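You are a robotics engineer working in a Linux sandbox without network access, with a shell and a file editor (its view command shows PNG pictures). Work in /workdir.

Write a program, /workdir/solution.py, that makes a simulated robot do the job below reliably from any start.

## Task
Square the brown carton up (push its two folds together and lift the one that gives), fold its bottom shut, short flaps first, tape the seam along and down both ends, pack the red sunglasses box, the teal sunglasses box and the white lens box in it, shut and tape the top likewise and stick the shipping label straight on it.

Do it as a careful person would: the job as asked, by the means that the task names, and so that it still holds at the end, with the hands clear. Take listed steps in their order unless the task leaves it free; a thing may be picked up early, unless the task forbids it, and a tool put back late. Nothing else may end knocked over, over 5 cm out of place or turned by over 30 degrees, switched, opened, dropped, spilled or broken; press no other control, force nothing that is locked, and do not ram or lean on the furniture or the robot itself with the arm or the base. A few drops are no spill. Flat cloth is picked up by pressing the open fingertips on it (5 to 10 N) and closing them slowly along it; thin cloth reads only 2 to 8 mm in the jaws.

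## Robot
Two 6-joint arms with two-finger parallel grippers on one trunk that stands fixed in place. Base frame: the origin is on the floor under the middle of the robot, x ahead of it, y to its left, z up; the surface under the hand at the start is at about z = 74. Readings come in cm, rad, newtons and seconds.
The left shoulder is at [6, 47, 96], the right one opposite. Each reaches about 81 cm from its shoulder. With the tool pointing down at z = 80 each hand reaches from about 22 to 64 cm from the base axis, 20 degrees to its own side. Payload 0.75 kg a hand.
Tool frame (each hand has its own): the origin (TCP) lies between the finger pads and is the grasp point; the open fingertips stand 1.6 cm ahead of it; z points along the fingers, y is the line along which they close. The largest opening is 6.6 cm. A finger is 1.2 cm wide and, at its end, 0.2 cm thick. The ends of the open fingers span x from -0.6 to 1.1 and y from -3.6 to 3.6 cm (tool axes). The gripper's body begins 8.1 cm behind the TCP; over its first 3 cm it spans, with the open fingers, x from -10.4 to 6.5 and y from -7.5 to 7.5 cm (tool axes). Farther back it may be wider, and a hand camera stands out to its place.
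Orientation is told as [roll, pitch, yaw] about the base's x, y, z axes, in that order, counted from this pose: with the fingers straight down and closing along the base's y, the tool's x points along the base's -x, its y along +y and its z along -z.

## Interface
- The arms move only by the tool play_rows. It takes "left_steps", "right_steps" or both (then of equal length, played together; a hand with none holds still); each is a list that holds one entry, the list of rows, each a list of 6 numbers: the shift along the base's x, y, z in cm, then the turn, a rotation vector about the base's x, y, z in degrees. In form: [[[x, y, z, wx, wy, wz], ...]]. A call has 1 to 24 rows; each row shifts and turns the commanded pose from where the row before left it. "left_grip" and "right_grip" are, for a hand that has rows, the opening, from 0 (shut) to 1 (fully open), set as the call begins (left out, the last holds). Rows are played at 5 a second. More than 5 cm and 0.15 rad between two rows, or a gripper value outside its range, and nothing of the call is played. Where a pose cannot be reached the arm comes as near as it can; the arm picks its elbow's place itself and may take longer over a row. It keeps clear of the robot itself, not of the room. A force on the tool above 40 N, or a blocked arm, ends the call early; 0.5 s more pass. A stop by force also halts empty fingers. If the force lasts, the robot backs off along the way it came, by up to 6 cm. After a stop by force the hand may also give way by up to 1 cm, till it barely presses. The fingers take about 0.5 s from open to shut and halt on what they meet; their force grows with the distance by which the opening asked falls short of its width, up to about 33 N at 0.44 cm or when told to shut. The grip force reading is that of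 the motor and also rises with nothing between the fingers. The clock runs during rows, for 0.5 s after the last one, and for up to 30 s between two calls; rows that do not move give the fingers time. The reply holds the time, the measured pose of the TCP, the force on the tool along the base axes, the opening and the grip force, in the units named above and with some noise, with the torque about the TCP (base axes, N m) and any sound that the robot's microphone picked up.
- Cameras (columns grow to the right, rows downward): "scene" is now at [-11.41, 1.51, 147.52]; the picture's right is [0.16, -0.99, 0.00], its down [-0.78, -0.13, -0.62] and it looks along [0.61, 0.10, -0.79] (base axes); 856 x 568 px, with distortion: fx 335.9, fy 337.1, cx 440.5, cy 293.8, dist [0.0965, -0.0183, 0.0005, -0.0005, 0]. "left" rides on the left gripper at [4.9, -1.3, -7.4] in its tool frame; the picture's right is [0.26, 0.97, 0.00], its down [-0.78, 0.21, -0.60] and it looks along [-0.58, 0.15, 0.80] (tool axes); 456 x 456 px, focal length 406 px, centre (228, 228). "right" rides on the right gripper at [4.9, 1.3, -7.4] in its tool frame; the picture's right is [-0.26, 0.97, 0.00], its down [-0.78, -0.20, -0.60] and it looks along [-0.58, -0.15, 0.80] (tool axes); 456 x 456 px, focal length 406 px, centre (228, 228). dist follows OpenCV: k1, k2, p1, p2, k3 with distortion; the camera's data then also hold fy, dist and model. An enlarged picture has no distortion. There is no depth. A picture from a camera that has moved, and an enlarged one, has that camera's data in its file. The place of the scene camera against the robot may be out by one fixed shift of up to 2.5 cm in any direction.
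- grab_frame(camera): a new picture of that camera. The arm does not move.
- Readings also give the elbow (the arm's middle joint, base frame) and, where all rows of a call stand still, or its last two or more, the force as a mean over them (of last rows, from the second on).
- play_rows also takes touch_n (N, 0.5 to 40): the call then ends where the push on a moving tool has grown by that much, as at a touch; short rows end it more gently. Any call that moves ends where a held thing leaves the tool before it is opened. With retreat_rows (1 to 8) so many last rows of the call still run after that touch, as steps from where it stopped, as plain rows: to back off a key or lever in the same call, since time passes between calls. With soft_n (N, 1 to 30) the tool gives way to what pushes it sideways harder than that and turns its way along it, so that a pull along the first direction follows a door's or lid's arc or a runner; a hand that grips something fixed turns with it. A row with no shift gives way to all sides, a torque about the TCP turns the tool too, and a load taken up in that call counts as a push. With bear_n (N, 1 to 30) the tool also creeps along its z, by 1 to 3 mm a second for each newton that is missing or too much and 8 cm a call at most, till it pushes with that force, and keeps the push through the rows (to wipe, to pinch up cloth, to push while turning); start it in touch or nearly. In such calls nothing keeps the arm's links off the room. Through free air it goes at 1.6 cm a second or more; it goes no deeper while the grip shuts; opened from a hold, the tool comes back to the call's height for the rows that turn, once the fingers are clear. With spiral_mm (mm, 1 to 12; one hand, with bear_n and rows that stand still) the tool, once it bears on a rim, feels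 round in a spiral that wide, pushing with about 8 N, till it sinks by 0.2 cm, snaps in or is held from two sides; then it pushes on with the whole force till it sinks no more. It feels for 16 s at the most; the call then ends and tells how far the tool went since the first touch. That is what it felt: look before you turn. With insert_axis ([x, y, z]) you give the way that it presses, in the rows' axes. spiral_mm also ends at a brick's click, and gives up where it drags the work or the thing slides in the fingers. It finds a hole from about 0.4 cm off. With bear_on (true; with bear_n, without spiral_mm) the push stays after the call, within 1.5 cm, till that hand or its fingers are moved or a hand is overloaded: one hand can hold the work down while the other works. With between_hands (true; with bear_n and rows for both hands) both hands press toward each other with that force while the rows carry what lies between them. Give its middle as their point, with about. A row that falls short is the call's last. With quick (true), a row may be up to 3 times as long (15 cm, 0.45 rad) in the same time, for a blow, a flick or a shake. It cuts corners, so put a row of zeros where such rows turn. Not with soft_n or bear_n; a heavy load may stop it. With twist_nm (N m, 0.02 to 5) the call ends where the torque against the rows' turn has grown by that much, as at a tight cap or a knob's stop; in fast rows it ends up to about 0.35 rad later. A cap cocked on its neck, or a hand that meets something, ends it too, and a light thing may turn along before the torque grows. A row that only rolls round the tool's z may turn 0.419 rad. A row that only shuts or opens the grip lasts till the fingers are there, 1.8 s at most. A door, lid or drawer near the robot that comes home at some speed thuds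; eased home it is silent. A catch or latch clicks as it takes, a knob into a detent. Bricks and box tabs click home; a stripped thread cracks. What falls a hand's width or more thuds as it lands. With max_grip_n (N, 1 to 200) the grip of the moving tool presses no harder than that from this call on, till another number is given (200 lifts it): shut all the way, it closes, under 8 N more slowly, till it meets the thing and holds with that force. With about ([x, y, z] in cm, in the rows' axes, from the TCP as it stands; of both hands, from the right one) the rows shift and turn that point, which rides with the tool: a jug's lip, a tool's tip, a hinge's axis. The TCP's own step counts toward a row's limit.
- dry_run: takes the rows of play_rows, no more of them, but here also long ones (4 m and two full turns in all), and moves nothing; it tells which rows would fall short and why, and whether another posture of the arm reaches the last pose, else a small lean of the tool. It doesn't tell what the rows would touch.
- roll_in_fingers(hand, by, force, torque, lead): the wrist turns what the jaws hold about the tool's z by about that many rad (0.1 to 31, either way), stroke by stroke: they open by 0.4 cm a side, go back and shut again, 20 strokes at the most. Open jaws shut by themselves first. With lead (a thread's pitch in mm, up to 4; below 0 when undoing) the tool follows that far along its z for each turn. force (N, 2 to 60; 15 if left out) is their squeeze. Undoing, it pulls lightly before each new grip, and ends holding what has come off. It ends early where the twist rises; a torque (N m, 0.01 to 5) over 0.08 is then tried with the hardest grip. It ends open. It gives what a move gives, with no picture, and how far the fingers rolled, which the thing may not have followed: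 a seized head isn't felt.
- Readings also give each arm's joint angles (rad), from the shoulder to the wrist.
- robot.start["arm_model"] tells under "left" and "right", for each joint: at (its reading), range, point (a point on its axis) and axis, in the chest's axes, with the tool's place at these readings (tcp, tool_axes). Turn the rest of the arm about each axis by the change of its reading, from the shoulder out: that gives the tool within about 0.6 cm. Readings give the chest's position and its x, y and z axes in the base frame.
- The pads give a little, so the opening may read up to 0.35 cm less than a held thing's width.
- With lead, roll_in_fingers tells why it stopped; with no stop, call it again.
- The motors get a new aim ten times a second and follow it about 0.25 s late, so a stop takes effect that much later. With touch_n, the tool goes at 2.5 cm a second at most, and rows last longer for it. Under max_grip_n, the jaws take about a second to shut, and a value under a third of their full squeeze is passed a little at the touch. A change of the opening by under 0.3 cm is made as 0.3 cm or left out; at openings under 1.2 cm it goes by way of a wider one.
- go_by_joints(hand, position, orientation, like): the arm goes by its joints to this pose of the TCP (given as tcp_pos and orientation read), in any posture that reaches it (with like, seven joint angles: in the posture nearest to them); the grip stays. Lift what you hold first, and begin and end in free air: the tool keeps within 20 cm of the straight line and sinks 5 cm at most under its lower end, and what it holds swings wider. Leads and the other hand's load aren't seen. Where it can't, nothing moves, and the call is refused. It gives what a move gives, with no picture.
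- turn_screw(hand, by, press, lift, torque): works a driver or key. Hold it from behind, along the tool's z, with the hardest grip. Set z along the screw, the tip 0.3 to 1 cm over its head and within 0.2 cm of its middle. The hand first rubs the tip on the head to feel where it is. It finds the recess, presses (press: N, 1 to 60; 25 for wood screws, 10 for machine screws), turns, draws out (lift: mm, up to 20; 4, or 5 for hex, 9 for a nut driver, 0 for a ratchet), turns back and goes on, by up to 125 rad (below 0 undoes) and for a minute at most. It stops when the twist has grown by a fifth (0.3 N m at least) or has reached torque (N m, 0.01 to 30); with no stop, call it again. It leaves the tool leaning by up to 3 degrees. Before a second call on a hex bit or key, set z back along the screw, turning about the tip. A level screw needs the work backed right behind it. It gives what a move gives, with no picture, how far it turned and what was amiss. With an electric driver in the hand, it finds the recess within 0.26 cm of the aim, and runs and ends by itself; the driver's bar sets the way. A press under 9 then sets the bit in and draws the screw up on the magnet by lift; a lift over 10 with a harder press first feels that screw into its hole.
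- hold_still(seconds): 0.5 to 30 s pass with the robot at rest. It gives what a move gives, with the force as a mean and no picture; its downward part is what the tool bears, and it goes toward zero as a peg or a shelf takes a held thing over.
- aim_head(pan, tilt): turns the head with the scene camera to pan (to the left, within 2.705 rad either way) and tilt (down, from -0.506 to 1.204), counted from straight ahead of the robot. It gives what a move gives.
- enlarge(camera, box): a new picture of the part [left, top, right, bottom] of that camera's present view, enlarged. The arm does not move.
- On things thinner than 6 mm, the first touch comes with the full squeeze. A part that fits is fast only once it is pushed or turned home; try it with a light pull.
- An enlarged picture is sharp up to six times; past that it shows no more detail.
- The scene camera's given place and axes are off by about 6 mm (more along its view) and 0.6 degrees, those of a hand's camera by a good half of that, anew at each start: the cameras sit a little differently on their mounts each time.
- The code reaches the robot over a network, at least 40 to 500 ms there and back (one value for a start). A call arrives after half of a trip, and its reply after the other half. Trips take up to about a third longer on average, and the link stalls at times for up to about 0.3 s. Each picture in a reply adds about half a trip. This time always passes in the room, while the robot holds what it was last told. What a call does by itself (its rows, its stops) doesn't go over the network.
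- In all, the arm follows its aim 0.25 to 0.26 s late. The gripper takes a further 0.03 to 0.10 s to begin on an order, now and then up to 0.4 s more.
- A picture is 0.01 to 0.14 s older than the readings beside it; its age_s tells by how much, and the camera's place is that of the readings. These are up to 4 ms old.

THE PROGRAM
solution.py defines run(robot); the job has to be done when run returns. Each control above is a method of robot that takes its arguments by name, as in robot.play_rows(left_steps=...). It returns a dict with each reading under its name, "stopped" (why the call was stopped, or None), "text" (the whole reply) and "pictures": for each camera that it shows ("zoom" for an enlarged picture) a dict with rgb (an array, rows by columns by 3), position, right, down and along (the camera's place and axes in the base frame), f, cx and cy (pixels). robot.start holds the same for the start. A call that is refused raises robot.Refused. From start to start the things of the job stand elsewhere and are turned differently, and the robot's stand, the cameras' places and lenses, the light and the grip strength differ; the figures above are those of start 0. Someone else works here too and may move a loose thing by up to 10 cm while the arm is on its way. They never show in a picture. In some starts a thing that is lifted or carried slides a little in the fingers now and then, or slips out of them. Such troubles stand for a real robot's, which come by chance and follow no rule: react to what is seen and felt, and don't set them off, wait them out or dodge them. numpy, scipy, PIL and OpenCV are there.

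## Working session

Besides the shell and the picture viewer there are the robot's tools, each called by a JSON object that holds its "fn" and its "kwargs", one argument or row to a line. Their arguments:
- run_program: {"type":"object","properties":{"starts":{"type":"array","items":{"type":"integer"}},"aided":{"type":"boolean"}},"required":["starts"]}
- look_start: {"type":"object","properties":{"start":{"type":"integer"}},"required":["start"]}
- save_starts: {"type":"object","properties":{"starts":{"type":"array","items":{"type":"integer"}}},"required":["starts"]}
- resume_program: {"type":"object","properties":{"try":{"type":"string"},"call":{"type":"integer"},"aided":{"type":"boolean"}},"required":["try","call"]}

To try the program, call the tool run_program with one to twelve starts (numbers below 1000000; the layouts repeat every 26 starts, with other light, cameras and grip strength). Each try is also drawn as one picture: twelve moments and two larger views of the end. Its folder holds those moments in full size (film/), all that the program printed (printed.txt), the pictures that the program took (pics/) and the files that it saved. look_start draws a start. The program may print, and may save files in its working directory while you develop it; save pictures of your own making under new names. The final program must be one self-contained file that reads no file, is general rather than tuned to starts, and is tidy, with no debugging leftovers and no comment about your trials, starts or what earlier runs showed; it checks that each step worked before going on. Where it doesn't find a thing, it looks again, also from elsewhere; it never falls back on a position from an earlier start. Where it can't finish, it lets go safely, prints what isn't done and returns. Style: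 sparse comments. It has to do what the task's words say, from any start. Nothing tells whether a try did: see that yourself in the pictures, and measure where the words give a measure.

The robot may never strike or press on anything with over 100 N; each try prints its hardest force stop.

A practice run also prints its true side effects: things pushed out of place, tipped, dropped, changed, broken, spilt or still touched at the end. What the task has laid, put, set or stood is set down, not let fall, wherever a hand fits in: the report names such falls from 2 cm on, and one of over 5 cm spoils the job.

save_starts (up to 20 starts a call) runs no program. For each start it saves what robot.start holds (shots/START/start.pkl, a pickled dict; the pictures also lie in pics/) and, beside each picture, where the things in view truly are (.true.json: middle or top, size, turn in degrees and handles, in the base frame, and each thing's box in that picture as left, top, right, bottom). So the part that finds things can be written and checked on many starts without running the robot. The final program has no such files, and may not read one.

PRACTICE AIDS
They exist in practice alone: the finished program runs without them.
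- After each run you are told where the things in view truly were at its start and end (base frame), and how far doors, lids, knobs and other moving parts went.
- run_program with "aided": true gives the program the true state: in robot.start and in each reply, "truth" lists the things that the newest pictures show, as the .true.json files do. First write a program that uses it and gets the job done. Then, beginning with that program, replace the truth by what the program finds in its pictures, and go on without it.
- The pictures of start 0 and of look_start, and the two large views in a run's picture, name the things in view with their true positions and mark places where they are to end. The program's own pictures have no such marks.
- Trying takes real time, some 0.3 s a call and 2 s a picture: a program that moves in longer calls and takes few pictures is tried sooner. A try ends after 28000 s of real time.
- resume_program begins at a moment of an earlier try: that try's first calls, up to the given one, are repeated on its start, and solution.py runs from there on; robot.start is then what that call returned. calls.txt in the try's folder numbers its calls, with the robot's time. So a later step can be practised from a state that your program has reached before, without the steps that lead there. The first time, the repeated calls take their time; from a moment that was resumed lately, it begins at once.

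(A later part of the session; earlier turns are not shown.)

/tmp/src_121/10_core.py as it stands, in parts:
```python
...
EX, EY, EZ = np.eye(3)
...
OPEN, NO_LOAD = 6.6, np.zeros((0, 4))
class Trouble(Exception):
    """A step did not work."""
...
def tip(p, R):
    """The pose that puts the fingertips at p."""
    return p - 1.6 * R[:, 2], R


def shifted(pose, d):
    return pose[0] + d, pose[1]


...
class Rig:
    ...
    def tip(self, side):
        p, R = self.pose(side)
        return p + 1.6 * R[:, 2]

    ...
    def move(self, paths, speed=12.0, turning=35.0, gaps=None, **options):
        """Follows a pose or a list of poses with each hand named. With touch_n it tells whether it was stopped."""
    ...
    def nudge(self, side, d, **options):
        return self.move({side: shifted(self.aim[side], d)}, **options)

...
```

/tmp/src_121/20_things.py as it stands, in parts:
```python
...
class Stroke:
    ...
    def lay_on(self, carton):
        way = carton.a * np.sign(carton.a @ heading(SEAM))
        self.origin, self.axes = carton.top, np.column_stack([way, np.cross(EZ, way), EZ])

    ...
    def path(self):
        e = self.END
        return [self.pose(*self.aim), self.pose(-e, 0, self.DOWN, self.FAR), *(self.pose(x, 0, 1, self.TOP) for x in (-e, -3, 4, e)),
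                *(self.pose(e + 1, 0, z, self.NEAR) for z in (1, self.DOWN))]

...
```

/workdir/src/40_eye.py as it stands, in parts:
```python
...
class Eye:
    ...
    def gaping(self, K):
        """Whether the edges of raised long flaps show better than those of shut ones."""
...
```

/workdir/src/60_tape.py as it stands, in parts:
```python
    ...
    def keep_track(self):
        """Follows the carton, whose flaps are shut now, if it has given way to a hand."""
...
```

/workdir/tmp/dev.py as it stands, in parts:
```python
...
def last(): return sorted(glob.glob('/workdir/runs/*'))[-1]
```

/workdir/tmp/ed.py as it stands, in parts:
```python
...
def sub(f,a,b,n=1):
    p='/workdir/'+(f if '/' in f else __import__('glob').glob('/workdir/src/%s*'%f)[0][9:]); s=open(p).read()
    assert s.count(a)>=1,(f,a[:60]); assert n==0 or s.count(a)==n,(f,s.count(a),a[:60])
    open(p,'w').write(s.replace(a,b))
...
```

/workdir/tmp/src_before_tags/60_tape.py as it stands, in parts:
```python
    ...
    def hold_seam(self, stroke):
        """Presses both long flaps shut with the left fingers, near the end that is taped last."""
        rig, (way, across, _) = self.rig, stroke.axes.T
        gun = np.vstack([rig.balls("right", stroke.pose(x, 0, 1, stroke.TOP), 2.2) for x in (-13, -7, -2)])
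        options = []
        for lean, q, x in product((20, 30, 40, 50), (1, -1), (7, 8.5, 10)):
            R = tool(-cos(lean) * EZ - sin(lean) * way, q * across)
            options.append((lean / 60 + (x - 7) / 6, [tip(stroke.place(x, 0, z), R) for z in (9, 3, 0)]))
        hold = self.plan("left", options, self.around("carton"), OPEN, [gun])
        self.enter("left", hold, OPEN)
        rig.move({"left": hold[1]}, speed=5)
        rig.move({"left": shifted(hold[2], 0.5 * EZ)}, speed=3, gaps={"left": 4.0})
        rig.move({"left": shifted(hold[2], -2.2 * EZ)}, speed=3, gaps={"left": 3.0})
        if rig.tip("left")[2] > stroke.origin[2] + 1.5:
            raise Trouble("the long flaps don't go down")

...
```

```bash
cd /workdir && cp /tmp/solution_121.py solution.py && cat src/60_tape.py
```

```text
    # ------------------------------------------------------------ the tape

    def take_gun(self):
        rig = self.rig
        gun, options = self.items["gun"], []
        for twist in range(-12, 13, 4) if gun.roll == 0 else ():
            at = gun.at(*GUN_GRIP), turn(EZ, twist) @ gun.axes @ GUN_TAKEN
            options.append((abs(twist) / 25, [shifted(at, z * EZ) for z in (15, 9, 0)]))
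        path = self.plan("right", options, self.around("gun"), 4.6)
        self.enter("right", path[1:], 4.6)
        if self.reach_down("right", path[2], 7) and norm(self.eye.hub_error(self.eye.zoom(gun.centre, 20), gun)) < 1.2:
            rig.settle("right", path[2][0])
            rig.grip("right", 0, max_grip_n=200)
            note("gap gun", rig.gap("right"))
        if abs(rig.gap("right") - GUN_HANDLE[1]) > 0.7:
            rig.grip("right", 4.6)
            rig.nudge("right", 9 * EZ, speed=4)
            raise Trouble("the tape gun isn't where it was")
        self.gun_place = self.gun_place or (gun, rig.aim["right"])
        del self.items["gun"]
        self.source["right"] = None
        rig.nudge("right", 15 * EZ, speed=4)
        middle, axes = gun_in_hand(GUN_HOLD)
        rig.load["right"] = np.c_[middle + GUN_BALLS[:, :3] @ axes.T, GUN_BALLS[:, 3]]

    def return_gun(self):
        rig, (gun, at) = self.rig, self.gun_place
        self.enter("right", [shifted(at, 15 * EZ), at])
        rig.move({"right": shifted(at, 6 * EZ)}, speed=4)
        rig.move({"right": at}, speed=2)
        self.eye.show("gun down", gun.centre, 16)
        rig.grip("right", 4.6)
        rig.load["right"], self.items["gun"] = NO_LOAD, gun
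        rig.nudge("right", 10 * EZ, speed=4)

    def gun_astray(self):
        self.find_gun()
        gun, home = self.items["gun"], self.gun_place[0] if self.gun_place else self.items["gun"]
        return gun.roll != 0 or norm(gun.centre - home.centre) > 4.5 or abs(wrap(gun.yaw - home.yaw)) > 24

    def fetch_gun(self):
        """Draws a fallen gun toward its place by the handle, and rolls it toward the side that it has to lie on."""
        gun, blocks, grasps, options = self.items["gun"], self.around("gun"), [], []
        home, roll, rise = self.gun_place[0] if self.gun_place else gun, gun.roll - 45 * np.sign(gun.roll) * bool(gun.rise), max(gun.rise, 0)
        if gun.roll == 180:
            with suppress(NoPlan):
                return self.flip_gun(home)
        for x, lean, q, aside in product((-5.5, -9), range(-45, 38, 15), (1, -1), (0, -18, 18, -34, 34, -48, 48)):
            R = tool(sin(lean + gun.rise) * heading(gun.yaw) - cos(lean + gun.rise) * EZ, q * heading(gun.yaw + 90))
            grasp, skew = ((vec(x, -1.7, 0), gun.axes.T @ turn(gun.axes[:, 0], t) @ R) for t in (0, aside))
            if clearance(arm_balls("right", *gun.held(skew), OPEN), gun.blocks()[1:]) > 0:
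                grasps.append((abs(lean - 10) / 60 - x / 8 + abs(aside) / 12 + 1.5 * self.done.count((x, lean, q)), grasp, skew, (x, lean, q)))
        for share, yaw in product((1, 0.7, 0.4), range(-180, 181, 30)):
            turning = wrap(home.yaw - gun.yaw) + yaw
            way = [resting_gun(gun.centre + t * share * (home.centre - gun.centre), gun.yaw + s * turning, gun.roll, gun.rise + t * (rise - gun.rise))
                   for t, s in ((0, 0), (0.35, 0.1), (0.7, 0.4), (0.9, 0.7), (1, 1))]
            rolled = [resting_gun(way[-1].centre, way[-1].yaw, r, rise) for r in np.linspace(gun.roll, roll, 3)[1:]]
            room = min(distance(g.centre + GUN_BALLS[:, :3] @ g.axes.T, b).min() for g in way[2:] + rolled for b in blocks) - 3
            for cost, grasp, skew, name in grasps if abs(turning) < 200 else ():
                path = [gun.held(skew, z) for z in (9, 0, 0, 2.5)] + [g.held(grasp, 2.5) for g in way[1:]] + [g.held(grasp, 1) for g in rolled]
                cost += 3 * (1 - share) + abs(yaw) / (150 if gun.roll else 40) + max(0, 2 - room)
                options.append((cost, path + [backed(path[-1], 8)], name))
        try:
            path, name = self.plan("right", options, blocks, 5.0)
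        except NoPlan:
            return self.rake_gun()
        if not self.lead_gun(path):
            self.done.append(name)

    def rake_gun(self):
        """Hooks the fingertips behind the roll of a gun whose handle can't be had, and draws it toward the open table."""
        gun, blocks, options = self.items["gun"], self.around("gun"), []
        roll, body = gun.at(*GUN_PARTS[1][0]), gun.centre + GUN_BALLS[:, :3] @ gun.axes.T
        wanted = level(vec(self.near + 24, self.edge - 92, 0) - gun.centre, 0)
        for yaw, far in product(range(0, 360, 20), (10, 6)):
            way = heading(yaw)
            room = min(distance(body + t * far * way, b).min() for t in (0.5, 1) for b in blocks) - 3
            behind = (level(roll, roll[2] + 2.5 if gun.rise else TABLE + 1.8) - d * way for d in np.arange(4, 14))
            start = next((p for p in behind if min(distance(p, b) for b in gun.blocks()) > 1.8), None)
            if start is None or room < -2:
                continue
            for lean, about in product((0, 15, 30, 45), range(0, 360, 90)):
                R = leaning(azimuth(start - SHOULDER["right"]), lean, about)
                path = [tip(p, R) for p in (start + 12 * EZ, start, start + (far + 2) * way, start + far * way + 12 * EZ)]
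                if min(clearance(arm_balls("right", *pose, 2.5, True), gun.blocks()) for pose in between(path[:2])) > 0:
                    options.append((norm(wanted - far * way) / 3 - norm(wanted) / 3 + max(0, 1 - room) + lean / 80, path))
        path = self.plan("right", options, blocks, 2.5)
        self.enter("right", path, 2.5)
        self.rig.move({"right": shifted(path[1], 7 * EZ)}, speed=8)
        self.rig.touch("right", -6.5 * EZ)
        self.rig.move({"right": [shifted(self.rig.aim["right"], q[0] - path[1][0]) for q in path[2:]]}, speed=4)

    def flip_gun(self, home):
        """Raises the handle of a gun that lies on its hub, and rolls it on its head past the edge, so that it sinks onto the other side.

        The handle then lies on the hand, which has to back out beyond its end."""
        gun, blocks, options = self.items["gun"], self.around("gun"), []
        for share, yaw, k, roll, rise in product((0, 0.7), range(-90, 91, 30), (1, -1), (25, 38, 50), (-12, -22, -32)):
            way = [resting_gun(gun.centre + s * share * (home.centre - gun.centre), gun.yaw + s * yaw, k * (180 + t * (roll - 180)), t * rise)
                   for s, t in ((0, 0), (0.5, 0.25), (0.9, 0.5), (1, 0.75), (1, 1))]
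            room = min(distance(g.centre + GUN_BALLS[:, :3] @ g.axes.T, b).min() for g in way[2:] for b in blocks) - 3
            for q in (1, -1) if room > 0 else ():
                taken, held = ((GUN_GRIP * (1, 1, -1), gun.axes.T @ tool(sin(lean) * gun.axes[:, 0] - cos(lean) * EZ, q * gun.axes[:, 1])) for lean in (37, 47))
                path = [shifted(gun.held(taken, z), -3.2 * gun.axes[:, 0]) for z in (9, 0)] + [gun.held(taken)]
                path += [g.held(held, z) for g, z in zip(way, (4, 4, 2.5, 1, 0.5))]
                cost = 1 - share + abs(yaw) / 150 + 6 * (1 - way[-1].axes[2, 2]) + max(0, 3 - room) / 2
                options.append((cost, path + [shifted(path[-1], -16 * unit(level(path[-1][1][:, 2], 0)))]))
        self.lead_gun(self.plan("right", options, blocks, 5.0))

    def lead_gun(self, path):
        """Comes down beside the handle, goes on along it to the third pose, grips there and leads the gun through the rest."""
        rig, held = self.rig, False
        self.enter("right", path, OPEN)
        if self.reach_down("right", path[1], 6):
            del self.items["gun"]
            rig.nudge("right", path[2][0] - path[1][0], speed=3)
            rig.grip("right", 0, max_grip_n=200)
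            note("gap gun", rig.gap("right"))
            held = 1 < rig.gap("right") < 4.2
            if held:
                rig.move({"right": path[3:-1]}, speed=6, turning=20)
                self.eye.show("led", path[-2][0], 24)
            rig.grip("right", OPEN)
        rig.nudge("right", path[-1][0] - path[-2][0] if held else -8 * rig.aim["right"][1][:, 2], speed=5)
        return held

    def hold_seam(self, stroke):
        """Presses both long flaps shut with the left fingers, near the end that is taped last. If one slips past, it tries to either side."""
        rig, (way, across, _) = self.rig, stroke.axes.T
        gun = np.vstack([rig.balls("right", stroke.pose(x, 0, 1, stroke.TOP), 2.2) for x in (-13, -7, -2)])
        options = []
        for lean, q, x in product((20, 30, 40, 50), (1, -1), (7, 8.5, 10)):
            R = tool(-cos(lean) * EZ - sin(lean) * way, q * across)
            options.append((lean / 60 + (x - 7) / 6, [tip(stroke.place(x, 0, z), R) for z in (9, 3, 0)]))
        hold, taped = self.plan("left", options, self.around("carton"), OPEN, [gun]), self.carton.sealed
        self.enter("left", hold, OPEN)
        for aside in (0, -1.2, 1.2):
            for z, speed, gap in ((9, 5, OPEN), (3, 5, OPEN), (0.5, 3, 4.0), (-2.2, 3, 3.0)):
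                rig.move({"left": shifted(hold[2], aside * across + z * EZ)}, speed=speed, gaps={"left": gap})
            if rig.tip("left")[2] < stroke.origin[2] + 1.5:
                stroke.lay_on(self.keep_track())
                if taped or not self.eye.gaping(self.carton):
                    return
            rig.nudge("left", 11 * EZ, speed=5, gaps={"left": OPEN})
        raise Trouble("the long flaps don't go down")

    def keep_track(self):
        """Follows the carton, whose flaps are shut now, if it has given way to a hand."""
        K = self.carton
        K.flaps = dict.fromkeys(FLAPS, 90.0)
        q = self.eye.carton_moved(K, 0.7)
        if q:
            self.carton = Carton(level(q, K.middle[2]), heading(q[2]), EZ, K.corner, K.flaps)
        return self.carton

    def beside(self, stroke):
        """The left hand's way to hold the carton down beside the seam."""
        rig, (way, across, _) = self.rig, stroke.axes.T
        gun = np.vstack([rig.balls("right", pose) for pose in stroke.path()[3:]])
        options = []
        for lean, aside, q, x in product((20, 30, 40, 50), range(-30, 31, 15), (1, -1), (-3, 0, 3, 6)):
            R = tool(-cos(lean) * EZ + sin(lean) * across + sin(aside) * way, q * way)
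            options.append((lean / 80 + abs(aside) / 60, [tip(stroke.place(x, -6.3, z), R) for z in (6.5, 0)]))
        return self.plan("left", options, self.around("carton"), 4.0, [gun])

    def lay_tape(self, stroke):
        """Rolls up one end, along the seam and down the other end. Where tape hasn't stuck before, it leans harder or begins farther out."""
        rig, end = self.rig, stroke.END
        slant, more, outward = np.minimum(vec(0.25, 0.2, 0) + vec(0.07, 0.6, 0.6) * self.bare, (0.4, 1.4, 1.3))
        self.hold_seam(stroke)
        beside = self.beside(stroke)
        path = stroke.path()
        self.enter("right", [shifted(path[0], vec(-10, -14, 0))] + path)
        rig.move({"right": path[0]}, speed=10)
        stroke.look()
        stroke.step(0, -6)
        stroke.go(-end - 2, stroke.DOWN, stroke.steepest())
        stroke.climb(slant)
        stroke.follow(self.keep_track())
        stroke.land(-10.7 - outward)
        for x in (-10.8 - outward, -11.4 - outward, -8, -5.5, -3):
            stroke.along(x)
        rig.move({"left": [shifted(rig.aim["left"], 4 * EZ), shifted(rig.aim["left"], 8 * EZ + 2 * stroke.axes[:, 0])]}, speed=6)
        self.enter("left", beside, 4.0)
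        rig.move({"left": shifted(beside[1], -1.4 * EZ)}, speed=4)
        stroke.follow(self.keep_track())
        for x in (-3, 0, 3, 6, 9, 11, 11.5):
            stroke.along(x)
        stroke.step(0, 4.5)
        stroke.go(end + 1.8, 2, stroke.NEAR)
        stroke.go(end + 1.5, -2, stroke.NEAR)
        stroke.wall(more, -1, -4)
        stroke.wall(0.4, stroke.DOWN - 1)
        stroke.step(2.5, 0)
        stroke.step(0, 4)
        stroke.step(0, 10.5, 46)
        self.eye.show("taped", stroke.origin, 20)
        rig.nudge("left", 6 * EZ, speed=6)
        self.rest("left")
        away = [shifted(stroke.pose(x, 0, 9, rise), -aside * EY) for x, rise, aside in ((8, 52, 0), (0, 70, 0), (-7, 90, 14))]
        rig.move({"right": away}, speed=10, turning=20)

    def tape_seen(self, stroke):
        """Where there is tape: along the seam, down the far end and down the near end."""
        way, across, _ = stroke.axes.T
        view, end = self.eye.zoom(stroke.origin, 20), Carton.LONG + Carton.BOARD
        top = self.eye.tape_on_top(view, [stroke.place(x, 0, 0) for x in range(-11, 12, 2)], across)
        ends = np.zeros((2, 3), bool)
        if top.sum() > 6:
            ends[1] = self.eye.tape_on_wall(view, stroke.place(end, 0, 0), across)
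            view = self.peek("right", stroke.place(-end, 0, -2), unit(EZ - way), 24)
            ends[0] = self.eye.tape_on_wall(view, stroke.place(-end, 0, 0), across)
        note("tape", top.astype(int), *ends.astype(int))
        return top, ends

    # ------------------------------------------------------------ moving the shut carton

    def clasp(self, steps, swings=(0,), lifting=True):
        """Takes the carton by its ends, between two finger pads to lift it or four fingertips to slide it, and leads it through the steps.

        Each gives the point between the hands, the carton's turn about the upright and the part of the hands' roll."""
        K, rig, ends = self.carton, self.rig, self.ends("short")
        axis = np.cross(EZ, K.b * np.sign(K.b[0]))

        def options(side):
            _, u, _ = K.hinge(*ends[side])
            for first, swing, lean, q in product(range(-90 if swings[0] else -60, 16, 15), swings, (50,) if lifting else (35, 28, 22), (1, -1)):
                R = tool(sin(lean) * u - cos(lean) * EZ, q * (cos(lean) * u + sin(lean) * EZ if lifting else np.cross(EZ, u)))
                path = []
                for p, yaw, part in steps:
                    S = turn(EZ, yaw) @ turn(axis, first + part * swing) @ R
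                    path.append(tip(p - 12.36 * turn(EZ, yaw) @ u + lifting * OPEN / 2 * q * S[:, 1], S))
                cost = (swings[0] - swing) / 50 + abs(first + 0.4 * swings[0]) / 100 + (50 - lean) / 50
                ready = [shifted(path[0], 4 * EZ - 5.5 * u), shifted(path[0], -2.5 * u)]
                yield cost, ready + path + [shifted(path[-1], -4.5 * turn(EZ, yaw) @ u)], u

        plan = self.pair(options, self.around("carton"), OPEN)
        paths, inward = ({s: plan[s][i] for s in SIDES} for i in (0, 1))
        self.approach(paths, OPEN)
        rig.move({s: paths[s][1] for s in SIDES}, speed=6)
        for s in SIDES:
            rig.settle(s, paths[s][1][0])
        spans = []
        while len(spans) < 3 or spans[-3] - spans[-1] > 0.5 or spans[-1] > 2.5:
            if spans and spans[-1] < 5 and min(-rig.force(s) @ inward[s] for s in SIDES) > 19:
                break
            if len(spans) > 10:
                raise Trouble("the carton isn't between the hands")
            rig.move({s: shifted(rig.aim[s], (0.5 if spans else 1.5) * inward[s]) for s in SIDES}, speed=3)
            spans.append(sum((paths[s][2][0] - rig.pose(s)[0]) @ inward[s] for s in SIDES))
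        lag = {s: rig.aim[s][0] - paths[s][2][0] for s in SIDES}
        for i, (_, yaw, _) in enumerate(steps[1:] + steps[-1:]):
            rig.move({s: shifted(paths[s][3 + i], turn(EZ, yaw) @ lag[s]) for s in SIDES}, speed=4, turning=15)
            self.eye.show("clasp %d" % i, K.middle, 24)
        rig.move({s: [shifted(rig.aim[s], z * EZ - 3 * turn(EZ, steps[-1][1]) @ inward[s]) for z in (3, 7)] for s in SIDES})

    def push(self, d):
        """Moves the carton sideways with two fingertips against a long wall."""
        K, way, plans = self.carton, unit(d), []
        wall = K.top - 3 * EZ - (K.WIDE + K.BOARD) * way
        for side in SIDES:
            options = []
            for lean, q in product(range(-40, 31, 10), (1, -1)):
                poses = (tip(wall - s * way, tool(sin(lean) * way - cos(lean) * EZ, q * K.a)) for s in np.arange(0.4, 7, 0.4))
                for at in islice((pose for pose in poses if clearance(arm_balls(side, *pose, OPEN, True), K.blocks()) > -0.2), 1):
                    options.append((abs(lean - 20) / 40, [shifted(at, s) for s in (8 * EZ - 2 * way, -2 * way, d, d - 2 * way, d + 8 * EZ - 2 * way)]))
            plans.append((*choose(side, options, self.around("carton"), OPEN), side))
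        suits, path, side = max(plans, key=lambda p: p[0])
        note("shove", side, suits, d, path[1][1][:, 2])
        if suits < 0:
            raise NoPlan("no hand gets behind the carton")
        self.approach({side: path}, OPEN)
        self.rig.move({side: path[1:3]}, speed=4)
        self.rig.move({side: path[3:]}, speed=8)
        self.carton = Carton(K.middle + d, K.a, EZ, K.corner, K.flaps)

    def shift(self, goal):
        """Slides the carton along on its bottom, or carries it while it stands on its flaps."""
        K = self.carton
        start, end, yaw = K.top - 3 * EZ, goal.top - 3 * EZ, wrap(goal.yaw - K.yaw, 180)
        if K.based and abs((end - start) @ K.b) > 1.5:
            with suppress(NoPlan):
                return self.push((end - start) @ K.b * K.b)
        if K.based:
            self.clasp([(start, 0, 0), (end, yaw, 0)], lifting=False)
        else:
            self.clasp([(start, 0, 0), (start + 2.5 * EZ, 0, 0), (end + 2.5 * EZ, yaw, 0), (end, yaw, 0)])
        self.carton = Carton(goal.middle, heading(K.yaw + yaw), EZ, K.corner, K.flaps)

    def tip_over(self, place, yaw):
        """Lifts the carton by a top corner of each end and rolls it onto its side, where it then lies at about this place and turn."""
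        K = self.carton
        twist, back = wrap(yaw - K.yaw, 180), K.b * np.sign(K.b[0])
        away = turn(EZ, twist) @ back
        axis, edge = np.cross(EZ, away), level(place, TABLE) - 9.6 * away
        start = K.top - 6.3 * back - 2.3 * EZ
        over = [edge + turn(axis, t - 90) @ (16.8 * away + 15.2 * EZ) for t in (32, 45, 60, 76, 90)]
        steps = [(start, 0, 0), (start + 4 * EZ, 0, 0.25), (level((start + over[0]) / 2, over[0][2] + 1.5), twist / 2, 0.6), (over[0] + 1.5 * EZ, twist, 1)]
        self.clasp(steps + [(p, twist, 1) for p in over[1:]], (75, 60, 45, 30))
        self.carton = Carton.lying(edge + 13.6 * away, azimuth(away) - 90, 90, True)
```

```bash
cd /workdir && cat src/80_run.py src/70_label.py
```

```text
    # ------------------------------------------------------------ the steps: each looks, does what is missing and tells when all is done

    def showings(self, side, view):
        """Varied poses in which the shut fingertips stand out against the table, in an order that is quick to go through."""
        dice, found = np.random.default_rng(len(self.eye.sightings)), []
        blocks = self.around() + [block((50, 0, TABLE), np.eye(3), (70, 200, 19))]
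        dark = ndimage.maximum_filter(blur(view.colour("black"), 1), int(7 * view.pixels_per_cm(vec(40, 0, TABLE))))
        for _ in range(4000):
            p = dice.uniform((24, -60, 86), (50, 25, 102))
            ray, z = unit(p - view.origin), leaning(dice.uniform(-180, 180), dice.uniform(10, 90))[:, 2]
            behind = view.on_plane(view.project(p), TABLE)
            if abs(z @ ray) > cos(45) or view.at(dark, p) > 0.7 or behind[0] > self.near + 46 or not 4 < self.edge - behind[1] < 116:
                continue
            for pose in (tip(p, tool(z, k * np.cross(z, ray))) for k in (1, -1)):
                balls, q = arm_balls(side, *pose)[6:], postures(side, *pose)[0][0]
                d = balls[:, :3] - p
                hiding = (d @ ray < 0) & (np.linalg.norm(np.cross(d, ray), axis=1) < balls[:, 3] + 2.5)
                if not hiding.any() and margin(side, [pose], q)[0] > 20 and merit(side, [pose], blocks, floor=1.5) > 1.5:
                    found.append((q[3], pose))
                    break
            if len(found) == 14:
                break
        return [pose for _, pose in sorted(found, key=lambda f: f[0])], blocks

    def calibrate(self):
        rig = self.rig
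        rig.state = rig.robot.aim_head(pan=0.0, tilt=0.9)
        self.rest()
        self.near, self.edge = self.eye.table()
        view = self.eye.scene()
        for side in SIDES:
            poses, blocks = self.showings(side, view)
            for pose in poses:
                try:
                    rig.travel(side, [pose], blocks, 0)
                except NoWay:
                    continue
                self.eye.fingertips(side)
            self.rest(side)
        self.eye.calibrate()
        if min(sum(s[0] == side for s in self.eye.sightings) for side in SIDES) < 6:
            raise Trouble("the fingertips aren't to be seen")
        self.near, self.edge = self.eye.table()
        self.leaflet, self.packing_place = self.eye.leaflet(), next(self.packing_places())
        return True

    def feel_table(self, side, about):
        """Touches a free place on the table, which tells how far along the camera's view the fingertips truly are."""
        rig, things, options = self.rig, self.around(), []
        for x, y in product(np.arange(max(self.near + 5, 26), 56, 3), np.arange(self.edge - 5, self.edge - 116, -3)):
            p = vec(x, y, TABLE)
            room = min(distance(p + EZ, b) for b in things)
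            for roll in (0, 90, 180, 270) if room > 3.5 else ():
                R = leaning(azimuth(p - SHOULDER[side]), 10, roll)
                options.append((norm(level(p - about, 0)) / 15 + max(0, 6 - room) / 2, [tip(p + 10 * EZ, R), tip(p, R)]))
        path = self.plan(side, options, things)
        self.enter(side, path, 0)
        rig.move({side: shifted(path[1], 3.5 * EZ)}, speed=8)
        p = rig.touch(side, -6.5 * EZ)
        note("table", side, p)
        if p is not None and abs(p[2] - TABLE) < 3:
            self.eye.calibrate(side)
        rig.nudge(side, 8 * EZ)
        self.rest(side)

    def look(self):
        self.rest()
        mishaps = [Carton.lying(PLACE, -90, 90 if self.taped else 20, self.taped > 0), self.station(ON_BOTTOM if self.taped else ON_FLAPS)]
        self.carton = self.eye.carton(self.carton or Carton.lying(PLACE, -90, 2), self.seen + mishaps[:1 + len(self.seen)])
        self.seen = [self.carton]
        return self.carton

    def off(self, goal):
        K = self.carton
        return norm(level(K.middle - goal.middle, 0)) + abs(wrap(K.yaw - goal.yaw, 180)) / 4

    def toward(self, goal, share):
        K = self.carton
        return Carton(K.middle + share * (goal.middle - K.middle), heading(K.yaw + share * wrap(goal.yaw - K.yaw, 180)))

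    def move_tube(self, goal):
        self.done.append("square")
        first_of(self.square, [(self.toward(goal, share),) for share in (1, 0.88, 0.7, 0.4, 0)])

    def prepare(self):
        self.look()
        self.find_gun()
        self.find_label()
        self.find_boxes()
        if "feel" not in self.done:
            self.done.append("feel")
            self.feel_table("left", np.mean([self.items[name].centre for name in BOXES], axis=0))
            return self.feel_table("right", self.items["gun"].at(-10, 6, 0))
        elsewhere, goal = self.flat_spot()
        if self.make_room(goal):
            return False
        if not elsewhere or self.done.count("drag") > 3:
            self.flat_place = Item(self.carton.middle, self.carton.yaw, FLAT)
            return True
        self.done.append("drag")
        self.shift_flat(goal)

    def stand(self):
        K = self.look()
        if K.up[2] > 0.5:
            return True
        if K.corner <= 7 and norm(level(K.middle - self.flat_place.centre, 0)) > 3.5:
            self.done.append("restore")
            self.shift_flat(self.flat_place) if self.done.count("restore") == 1 else self.prepare()
            return False
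        if K.corner < 65:
            self.open_up()
            self.carton = K = self.eye.carton(self.carton)
        if K.corner >= 26 - 5 * min(3, self.done.count("open")):
            x = max(38, self.near + 13)
            self.stand_up([Carton(vec(x, y, ON_FLAPS), heading(yaw), corner=45) for y, yaw in ((-5, -62), (-7, -50), (-2, -76), (-5, -76))])

    def shut(self):
        K = self.look()
        goal, cramped, self.cramped = self.station(K.middle[2]), self.cramped, False
        short, long = ([K.flaps[kind, k] for k in (-1, 1)] for kind in ("short", "long"))
        if K.lies:
            self.turn_over() if self.taped else self.stand()
        elif max(short) < 20 and (abs(K.corner - 90) > 4 or self.off(goal) > 3.5 - 2 * cramped and self.done.count("square") < 4):
            self.move_tube(goal)
        elif self.off(goal) > 7 - 5 * cramped:
            self.shift(goal)
        elif min(short) < 22:
            self.fold()
        elif min(short) < 66 and max(long) < 25 and self.done.count("tuck") < 2:
            self.tuck(134 if K.middle[2] == ON_FLAPS else 127)
        elif min(long) < 25 and "press" not in self.done:
            self.bend_long([k for k in (-1, 1) if K.flaps["long", k] < 25], max(long) < 25)
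        elif self.done.count("press") < 1 + (min(long) < 42):
            self.press_long()
        else:
            return True

    def tape(self):
        K = self.look()
        stroke, cramped, self.cramped = Stroke(self.eye, K), self.cramped, False
        (top, ends), goal, strokes = self.tape_seen(stroke), self.station(K.middle[2]), self.done.count("stroke")
        whole = top.all() and ends[:, :2].all()
        if whole and (ends.all() or strokes >= 3) or top.sum() > 9 and strokes >= 6:
            if not whole:
                self.undone.append("tape a seam from end to end")
            self.taped += 1
            return True
        if self.done[-1:] == ["stroke"] and top.sum() > 6:
            self.bare += ~np.r_[ends.all(axis=1), top[0]]
            self.done.append("check")
        if K.sealed and top.sum() < 4:
            K.flaps = dict(zip(FLAPS, (86.0, 86.0, 55.0, 55.0)))
            return False
        cramped |= roomiest("right", stroke.path())[0] < 10 or postures("right", *stroke.path()[-2])[1] < 2.5
        if self.off(goal) > 2 and (cramped or K.middle[0] < self.near + (8.5 if K.based else 9.5)):
            return self.shift(goal)
        self.rest()
        self.find_gun()
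        try:
            self.take_gun()
        except NoPlan:
            return self.fetch_gun()
        self.lay_tape(stroke)
        self.done.append("stroke")
        self.return_gun()

    def tidy(self):
        self.look()
        return not self.gun_astray() or self.fetch_gun()

    def turn_over(self):
        """Upside down the carton has much the same outline as lying or upright: the tape tells them apart."""
        K, P, W = self.look(), self.packing_place, self.station(ON_BOTTOM)
        inverted = Carton(level(K.middle + 5.2 * K.up, ON_FLAPS), K.a, EZ, K.corner, dict.fromkeys(FLAPS, 90.0))
        if self.eye.taped_over(inverted):
            K = self.eye.carton(inverted)
        elif not K.based:
            K = Carton(level(K.middle, ON_BOTTOM), K.a)
        self.carton, self.seen = K, [K]
        if K.lies:
            goals = [Carton(P.middle + t * (W.middle - P.middle), heading(P.yaw + t * wrap(W.yaw - P.yaw, 180))) for t in (0, 0.3, 0.6, 1)]
            return first_of(self.stand_up, [(goals,), ([Carton(W.middle - t * vec(1, 2, 0), goals[-1].a) for t in (1, 2, 3)],)])
        if K.based:
            return True
        try:
            first_of(self.tip_over, [(vec(max(40, self.near + 11) + x, y, 0), yaw) for x, y, yaw in ((0, -15, -45), (0, -15, -54), (-2, -16, K.yaw))])
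        except NoPlan:
            self.shift(self.station(ON_FLAPS))

    def fill(self):
        K = self.look()
        if set(BOXES) - set(self.items):
            self.packed |= self.eye.inside(self.peek("left", K.middle, far=28), K) - set(self.items)
            self.rest()
        missing = [name for name in BOXES if name not in self.packed]
        if not missing:
            return True
        if self.off(self.packing_place) > 3 and self.done[-2:] != ["square"] * 2:
            return self.move_tube(self.packing_place)
        try:
            self.find_boxes(missing)
        except Trouble:
            unseen = self.lowered - self.packed - set(self.items)
            if not unseen:
                raise
            self.packed |= unseen
            return False
        self.done.append("pack")
        try:
            self.pack(missing[0], LANES[missing[0]])
        except NoPlan:
            try:
                self.park(missing[0], [self.work_zone()])
            except NoPlan:
                if not self.give_way(missing[0], missing):
                    raise
                self.move_tube(self.packing_place)

    def stick(self):
        K = self.look()
        label = self.eye.label_on(K)
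        if label:
            self.rub_label(label)
            if abs(wrap(label.yaw - K.yaw, 90)) > 8 or (np.abs((label.centre - K.top) @ K.axes[:, :2]) > (7.5, 6)).any():
                self.undone.append("stick the label on straight")
            return True
        held = self.label_hold is not None and self.label_in_hand()
        if not held:
            self.rest()
            self.find_label()
            try:
                self.take_label()
            except NoPlan:
                return self.shift(Carton(K.middle - 4 * EY, K.a))
            held = self.label_in_hand()
        if not held:
            raise Trouble("the label isn't in the hand")
        self.keep_track()
        first_of(self.lay_label, [(goal, *held) for goal in self.label_places()])

    def let_go(self):
        """Puts back what the hands hold and takes them away."""
        rig = self.rig
        for side in SIDES:
            with suppress(Trouble, rig.robot.Refused):
                if len(rig.load[side]) and 1 < rig.gap(side) < OPEN - 0.5:
                    rig.nudge(side, 8 * EZ, speed=5)
                    self.put_back(side)
            if rig.load[side] is not LABEL_BALLS:
                with suppress(Trouble):
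                    rig.grip(side, max(3.0, min(OPEN, rig.gap(side) + 2)))
                rig.load[side] = NO_LOAD
        self.rest()

    def put_back(self, side):
        if self.source[side] is None:
            return self.return_gun()
        self.enter(side, [shifted(self.source[side], 7 * EZ), self.source[side]])
        self.set_down(side, self.source[side])
        self.rig.nudge(side, 8 * EZ)

    def persist(self, step, rounds):
        troubles, self.done = 0, []
        for _ in range(rounds):
            try:
                mark(self, step.__name__)
                if step():
                    return
            except (Trouble, self.rig.robot.Refused) as trouble:
                print("%s: %s" % (step.__name__, trouble))
                note("TROUBLE", self.rig.robot.n, trouble)
                troubles, self.cramped = troubles + 1, isinstance(trouble, NoWay)
                with suppress(Trouble, self.rig.robot.Refused):
                    self.let_go()
                if troubles > 6:
                    raise
        raise Trouble("it doesn't come right")

    def steps(self):
        return [("find the hands in the camera's view", self.calibrate, 2), ("make room for the work", self.prepare, 16),
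                ("square the carton up", self.stand, 12), ("fold the bottom shut", self.shut, 14),
                ("tape the bottom", self.tape, 14), ("put the tape gun back", self.tidy, 7),
                ("turn the carton over", self.turn_over, 10), ("pack the boxes", self.fill, 14),
                ("fold the top shut", self.shut, 14), ("tape the top", self.tape, 14), ("put the tape gun back", self.tidy, 7),
                ("stick the label on", self.stick, 6)]

    def work(self):
        """Does the steps in their order, and gives what isn't done. Only the gun's return can be left for later."""
        steps, failed = self.steps(), {}
        for i, (what, step, rounds) in enumerate(steps):
            try:
                self.persist(step, rounds)
                failed.pop(what, None)
            except (Trouble, self.rig.robot.Refused) as trouble:
                failed[what] = "%s (%s)" % (what, trouble)
                if step != self.tidy:
                    failed.update({later: later for later, _, _ in steps[i + 1:]})
                    break
        with suppress(Trouble, self.rig.robot.Refused):
            self.let_go()
        return self.undone + list(failed.values())

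    # ------------------------------------------------------------ the label

    def label_places(self):
        """Along the seam on one of the long top flaps, or else across both."""
        K = self.carton
        yaw = K.yaw + 180 * (cos(K.yaw - SEAM) > 0)
        return [Item(K.top + y * heading(yaw + 90), yaw + twist, LABEL, K.top[2]) for y, twist in ((-3.8, 0), (3.8, 0), (0, -90), (0, 90))]

    def pressing(self, goal, others=None):
        options = []
        for lean, aside, q in product((10, 20, 30, 40), range(-30, 31, 15), (1, -1)):
            R = tool(-cos(lean) * EZ - sin(lean) * goal.axes[:, 0] + sin(aside) * goal.axes[:, 1], q * goal.axes[:, 1])
            options.append((abs(lean - 20) / 60 + abs(aside) / 20, [tip(goal.at(x, 0, z), R) for x, z in ((4, 7), (2.5, 0), (-4.5, 0))]))
        return self.plan("right", options, self.around("carton"), 4.0, others)

    def take_label(self):
        """Pinches the label's free end and draws it off the feeder. A hand's camera tells its distance best, the scene camera its turn."""
        rig, goal = self.rig, self.label_places()[0]
        near = self.eye.sheet(self.peek("left", self.label.centre, far=26), self.label.centre, self.label.yaw) or self.label
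        label = Item(near.centre, self.label.yaw, LABEL)
        grip, way = level(label.at(LABEL_BITE - LABEL[0] / 2, 0, 0), LABEL_HEIGHT), label.axes[:, 0]
        options = []
        for aside, q, dip in product(range(-45, 46, 15), (1, -1), (18, 25)):
            hold = tool(heading(aside), q * EZ)
            path = [tip(grip - back * way + up * EZ, label.axes @ turn(EY, dip) @ hold) for back, up in ((5, 8), (4, 0), (0, 0), (4, 3), (8, 10))]
            laying = merit("left", [tip(goal.at(-4.4, 0, z), goal.axes @ turn(EY, 30) @ hold) for z in (14, 0)], self.around("carton"), 3.0)
            options += [(abs(aside) / 30 + dip / 50 - min(laying, 1), path, hold)] * int(laying > 0)
        path, self.label_hold = self.plan("left", options, self.around(), 3.0)
        self.enter("left", path, 3.5)
        rig.move({"left": path[1]}, speed=6)
        rig.settle("left", path[1][0])
        rig.nudge("left", 4 * way, speed=4)
        rig.settle("left", path[2][0])
        self.draw_label(path[3])
        rig.move({"left": path[4]}, speed=3)

    def draw_label(self, pose):
        """If the table shows where the feeder was, the fingers have caught its lip too: they put it back and take less."""
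        rig, feeder = self.rig, np.array([self.label.at(7, y, 0) for y in range(-4, 5)])
        grey = self.eye.warmth(feeder)
        for _ in range(3):
            pinched = rig.aim["left"]
            rig.grip("left", 0, max_grip_n=200)
            with suppress(Slipped):
                rig.move({"left": pose}, speed=3)
            if self.eye.warmth(feeder) < grey + 0.3:
                return
            rig.move({"left": pinched}, speed=3)
            rig.grip("left", 1.5)
            rig.nudge("left", -1.3 * self.label.axes[:, 0], speed=2)

    def label_in_hand(self):
        """Shows the label to the scene camera; one that has slipped still hangs on a finger by its glue.
        Gives the hand's turn and the fingertips' place on it."""
        rig, view, options = self.rig, self.eye.scene(), []
        rig.grip("left", 0, max_grip_n=200)
        rig.load["left"] = LABEL_BALLS
        for x, y, yaw in product((38, 43), (8, 15, 22), range(-95, 0, 15)):
            pose = tip(vec(x, y, 93), turn(EZ, yaw) @ turn(EY, -8) @ self.label_hold)
            turning = min(np.abs(q - rig.joints("left")).max() for q in postures("left", *pose)[0])
            behind = view.on_plane(view.project(vec(x, y, 93) + 4 * heading(yaw)), LABEL_HEIGHT)
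            crowding = max(0, 2 - clearance(rig.balls("left", pose), self.around())) + max(0, 13 - norm(behind - self.label.centre)) / 4
            options.append((turning / 60 + crowding, [pose], yaw))
        path, yaw = self.plan("left", options, self.around())
        self.enter("left", path, 0)
        rig.wait(1)
        yaw = azimuth(rig.pose("left")[1] @ self.label_hold[0])
        seen = self.eye.label_held(yaw)
        if seen is None:
            rig.load["left"] = NO_LOAD
            return None
        along, across, twist = seen * (np.abs(seen) > (0.7, 0.7, 1.5))
        return turn(EZ, -twist) @ self.label_hold, vec(LABEL_BITE - along, -across, 0)

    def lay_label(self, goal, hold, bite):
        """Lets the label's far end down first, and holds that while the finger comes off the glue."""
        rig, way, free = self.rig, goal.axes[:, 0], LABEL[0] - bite[0]

        def held(droop):
            return tip(goal.at(5.6 - free * cos(droop), bite[1], free * sin(droop)), goal.axes @ turn(EY, 30) @ hold)

        path = [shifted(held(45), 6 * EZ), held(5)]
        if merit("left", path, self.around("carton")) < -0.7:
            raise NoPlan("the label can't be laid as it is held")
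        press = self.pressing(goal, [arm_balls("left", *held(8), 3.0)] * 2 + [arm_balls("left", *REST["left"])])
        self.approach({"left": path}, None)
        rig.move({"left": shifted(held(45), 2.5 * EZ)}, speed=4)
        rig.settle("left", held(45)[0] + 2.5 * EZ)
        lag = level(rig.aim["left"][0] - held(45)[0], 0)
        rig.move({"left": [shifted(held(t), lag) for t in (45, 32, 20, 10)]}, speed=2.5)
        self.enter("right", press, 4.0)
        rig.move({"right": shifted(press[1], 2 * EZ)}, speed=5)
        rig.touch("right", -4 * EZ)
        rig.nudge("right", -1.6 * EZ, speed=3)
        self.eye.show("pressed", goal.centre, 10)
        rig.grip("left", 1.5)
        rig.load["left"] = NO_LOAD
        rig.nudge("left", -4.5 * way, speed=2)
        self.eye.show("left", goal.centre, 10)
        rig.nudge("left", -3 * way + 6 * EZ, speed=6)
        rig.nudge("right", 7 * EZ, speed=6)

    def rub_label(self, label):
        rig, press = self.rig, self.pressing(label)
        self.approach({"right": press}, 4.0)
        rig.move({"right": tip(label.at(4.5, 0, 2), press[1][1])}, speed=6)
        rig.touch("right", -4 * EZ)
        depth = rig.tip("right")[2] - label.centre[2] - 1.5
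        rig.move({"right": [tip(label.at(x, 0, depth + z), press[1][1]) for x in np.linspace(4.5, -4.5, 5) for z in (3.5, 0, 0, 3.5)]}, speed=4)
        rig.nudge("right", 5 * EZ)
```

```bash
cd /workdir && cat tmp/ed.py && python3 - <<'EOF'
import sys; sys.path.insert(0,'tmp')
from ed import *
sub('60','''near the end that is taped last. If one slips past, it tries to either side."""''','''near the end that is taped last."""''')
sub('60','''        for aside in (0, -1.2, 1.2):
            for z, speed, gap in ((9, 5, OPEN), (3, 5, OPEN), (0.5, 3, 4.0), (-2.2, 3, 3.0)):
                rig.move({"left": shifted(hold[2], aside * across + z * EZ)}, speed=speed, gaps={"left": gap})
            if rig.tip("left")[2] < stroke.origin[2] + 1.5:
                stroke.lay_on(self.keep_track())
                if taped or not self.eye.gaping(self.carton):
                    return
            rig.nudge("left", 11 * EZ, speed=5, gaps={"left": OPEN})
        raise Trouble("the long flaps don't go down")
''','''        for z, speed, gap in ((3, 5, OPEN), (0.5, 3, 4.0), (-2.2, 3, 3.0)):
            rig.move({"left": shifted(hold[2], z * EZ)}, speed=speed, gaps={"left": gap})
        if rig.tip("left")[2] < stroke.origin[2] + 1.5:
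            stroke.lay_on(self.keep_track())
            if taped or self.done.count("gape") > 1 or not self.eye.gaping(self.carton):
                return
            self.done.append("gape")
        rig.nudge("left", 11 * EZ, speed=5, gaps={"left": OPEN})
        raise Trouble("the long flaps don't go down")
''')
EOF
diff -r /tmp/src_121 src; cat b.sh; cat dev/lab5.py; cat dev/log.py
```

```text
import re
def sub(f,a,b,n=1):
    p='/workdir/'+(f if '/' in f else __import__('glob').glob('/workdir/src/%s*'%f)[0][9:]); s=open(p).read()
    assert s.count(a)>=1,(f,a[:60]); assert n==0 or s.count(a)==n,(f,s.count(a),a[:60])
    open(p,'w').write(s.replace(a,b))
def fn(f,name,new):
    """replace a method or function by name"""
    p='/workdir/'+(f if '/' in f else __import__('glob').glob('/workdir/src/%s*'%f)[0][9:]); L=open(p).read().split('\n')
    want=len(new.lstrip('\n'))-len(new.lstrip('\n').lstrip(' ')) if new.strip() else 4
    i=[k for k,l in enumerate(L) if re.match(r' {%d}def %s\('%(want,name),l)]; assert len(i)==1,(name,i); i=i[0]
    j=i+1
    while j<len(L) and (not L[j].strip() or len(L[j])-len(L[j].lstrip())>want): j+=1
    k=j
    while not L[k-1].strip(): k-=1
    L[i:(k if new.strip() else j)]=new.strip('\n').split('\n') if new.strip() else []
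    open(p,'w').write('\n'.join(L))
diff -r /tmp/src_121/40_eye.py src/40_eye.py
349a350,361
>     def gaping(self, K):
>         """Whether the edges of raised long flaps show better than those of shut ones."""
>         view, gain = self.zoom(K.middle, 27), 0
>         match = Match(view, K.middle, "brown", 0, self.arms(view))
>         for flap in (-2, -1):
>             rows = np.tile(self.row(K), (9, 1))
>             rows[1:, flap] = np.arange(40, 62, 3)
>             scores = match.score(lambda q: carton_panels(q, K.middle[2], K.based, False), rows, 1)[0]
>             gain += scores[1:].max() - scores[0]
>             note("gaping", flap, gain)
>         return gain > 3
> 
diff -r /tmp/src_121/60_tape.py src/60_tape.py
136c136
<         hold = self.plan("left", options, self.around("carton"), OPEN, [gun])
---
>         hold, taped = self.plan("left", options, self.around("carton"), OPEN, [gun]), self.carton.sealed
138,142c138,146
<         rig.move({"left": hold[1]}, speed=5)
<         rig.move({"left": shifted(hold[2], 0.5 * EZ)}, speed=3, gaps={"left": 4.0})
<         rig.move({"left": shifted(hold[2], -2.2 * EZ)}, speed=3, gaps={"left": 3.0})
<         if rig.tip("left")[2] > stroke.origin[2] + 1.5:
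<             raise Trouble("the long flaps don't go down")
---
>         for z, speed, gap in ((3, 5, OPEN), (0.5, 3, 4.0), (-2.2, 3, 3.0)):
>             rig.move({"left": shifted(hold[2], z * EZ)}, speed=speed, gaps={"left": gap})
>         if rig.tip("left")[2] < stroke.origin[2] + 1.5:
>             stroke.lay_on(self.keep_track())
>             if taped or self.done.count("gape") > 1 or not self.eye.gaping(self.carton):
>                 return
>             self.done.append("gape")
>         rig.nudge("left", 11 * EZ, speed=5, gaps={"left": OPEN})
>         raise Trouble("the long flaps don't go down")
168d171
<         stroke.lay_on(self.keep_track())
#!/bin/bash
# b.sh [-r run mark] files...
cd /workdir
if [ "$1" = "-r" ]; then f=$(ls -d runs/$2*|tail -1)/mark_$3.pkl; shift 3; fi
cat src/[0-9]*.py $@ > solution.py
if [ -n "$f" ]; then echo "STATE = '$(base64 -w0 $f)'" >> solution.py; python3 -c "import pickle;print('resume','$f'.split('/')[1],pickle.load(open('$f','rb'))['n'])"; fi
python3 -m py_compile solution.py


def run(robot):
    j = resumed(robot); rig = j.rig
    j.leaflet = j.eye.leaflet()
    for off in (2.2, -2.2, 1.2, -1.2):
        K = j.look()
        stroke = Stroke(j.eye, K)
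        stroke.origin = stroke.origin + off * stroke.axes[:, 1]
        try:
            j.hold_seam(stroke)
            print("held", off, rig.robot.n)
            rig.nudge("left", 9 * EZ, speed=6)
        except Trouble as e:
            print("trouble", off, e)
        j.carton.flaps = dict(zip(FLAPS, (86.0, 86.0, 55.0, 55.0)))


np.set_printoptions(suppress=True, precision=2, linewidth=200, legacy="1.25")
TRUTH, NOTES = {}, open("notes.txt", "w")


def note(*a):
    print("  ", *a, file=NOTES, flush=True)


class Logged:
    """Writes every call to log.txt."""
    def __init__(self, robot):
        self.r, self.start, self.Refused, self.n, self.f, self.rig = robot, robot.start, robot.Refused, 0, open("log.txt", "w"), None

    def __getattr__(self, name):
        def call(**kw):
            s = getattr(self.r, name)(**kw)
            self.n += 1
            if "truth" in s:
                TRUTH.update({t["name"].replace("brown carton ", ""): dict(t, n=self.n) for t in s["truth"]})
            line = "%d %s %s" % (self.n, name[:5], {k: (round(v, 2) if isinstance(v, float) else v) for k, v in kw.items() if "steps" not in k and k not in ("position", "orientation", "like", "box")} or "")
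            for side in SIDES:
                if side + "_steps" in kw or kw.get("hand") == side or name == "hold_still":
                    R = Rotation.from_euler("xyz", s[side + "_orientation"]).as_matrix() @ DOWN
                    d = np.sum(kw.get(side + "_steps", [[[0] * 6]])[0], 0)
                    line += " %s d%s tip%s F%s g%.1f" % (side[0].upper(), np.round(d[:3], 1), np.round(vec(*s[side + "_tcp_pos"]) + 1.6 * R[:, 2], 1), np.round(s[side + "_wrist_force"]), s[side + "_finger_gap"])
            self.f.write(line + (" STOP " + str(s["stopped"]) if s.get("stopped") else "") + " " + str(s.get("sound", "") or "") + "\n")
            if "out of reach" in s.get("text", ""):
                self.f.write("   TEXT " + " ".join(l for l in s["text"].splitlines() if "reach" in l)[:600] + str([np.degrees(s[k + "_joint angles"]).round() for k in SIDES]) + "\n")
            self.f.flush()
            return s
        return call


def mark(j, tag):
    """A point to resume from."""
    import pickle
    if not isinstance(j.rig.robot, Logged):
        return
    def flat(o):
        return ("obj", type(o).__name__, {k: v for k, v in o.__dict__.items() if k != "rgb"}) if isinstance(o, (Item, Carton, View)) else {k: flat(v) for k, v in o.items()} if isinstance(o, dict) else type(o)(map(flat, o)) if type(o) in (tuple, list) else o
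    n = j.rig.robot.n + globals().get("BASE", 0)
    keep = {"job": flat({k: v for k, v in j.__dict__.items() if k not in ("rig", "eye")}), "order": j.rig.order, "offsets": j.rig.offsets, "lost": j.rig.lost, "load": j.rig.load, "n": n,
            "eye": flat({k: v for k, v in j.eye.__dict__.items() if k in ("correction", "near", "edge", "sightings", "touches")})}
    if keep["eye"].get("frame"): keep["eye"]["frame"] = dict(keep["eye"]["frame"], rgb=np.zeros((568, 856, 3), np.uint8)[:0])
    pickle.dump(keep, open("mark_%d.pkl" % n, "wb"))
    note("MARK", tag, n, "t=%.0f" % j.rig.state["clock"])
    j.rig.robot.f.write("MARK %s\n" % tag)


def resumed(robot):
    import pickle, base64
    global BASE
    def back(o):
        if isinstance(o, tuple) and len(o) == 3 and isinstance(o[0], str) and o[0] == "obj":
            x = object.__new__(globals()[o[1]]); x.__dict__.update(o[2]); return x
        return {k: back(v) for k, v in o.items()} if isinstance(o, dict) else type(o)(map(back, o)) if type(o) in (tuple, list) else o
    keep = pickle.loads(base64.b64decode(STATE))
    j = Job(Logged(robot))
    j.__dict__.update(back(keep["job"])); j.eye.__dict__.update(back(keep["eye"]))
    j.eye.scene()
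    j.rig.order, j.rig.offsets, j.rig.lost, BASE = keep["order"], keep["offsets"], keep["lost"], keep["n"]
    j.rig.load = keep.get("load", j.rig.load); j.bare = np.resize(j.bare, 3)
    return j




def show(self, tag, p=None, r=24):
    if tag == "wall":
        s, was = p, p.hold
        free = s.at; s.hold = self.gun_held(was); A = s.axes.T @ self.rig.pose("right")[1] @ gun_in_hand(s.hold)[1]
        note("WALL", self.rig.robot.n, "aim", s.aim, "free", free, "true", s.at, "rise %.0f" % np.degrees(np.arctan2(-A[2, 0], -A[0, 0])), "axis", A[:, 2]); s.hold = was
        return
    t = {k.replace(" flap", "").replace("bottom", "B").replace("top", "T"): round(v["now"]) for k, v in TRUTH.items() if "now" in v and v["n"] >= self.rig.robot.n - 3}
    if any(w in tag for w in SHOW):
        self.zoom(vec(42, -10, 85) if p is None else p, r)
        note("show", tag, self.rig.robot.n)


Eye.show, SHOW, TROUBLES, LAST = show, ("inside", "hanging", "before pinch", "clasp 3", "led"), 6, 99
_persist_look = Job.look


def look(self):
    K = _persist_look(self)
    t = TRUTH.get("brown carton", {})
    a = {k.split()[0][0] + k.split()[1][0]: round(v["now"]) for k, v in TRUTH.items() if "now" in v and v["n"] >= self.rig.robot.n - 2}
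    note("LOOK", self.rig.robot.n + globals().get("BASE", 0), "lies" if K.lies else "z%.0f" % K.middle[2], Eye.row(K).round(1), "| truth", t.get("centre"), t.get("yaw"), str(a).replace("'", "").replace(": ", ""))
    return K


Job.look = look


def run(robot):
    import time
    j = resumed(robot) if "STATE" in globals() and robot.start["clock"] > 1 else Job(Logged(robot))
    steps, persist = j.steps()[getattr(j, "stage", 0):LAST + 1], j.persist
    Job.steps = lambda self: steps
    count = iter(range(getattr(j, "stage", 0), 99))

    def staged(self, step, rounds):
        self.stage = next(count)
        return persist(step, rounds)
    Job.persist = staged
    print("UNDONE", j.work(), "cpu", round(time.process_time()))
```

```bash
cd /workdir && ./b.sh dev/log.py dev/drop2.py
```

```text
(no output)
```

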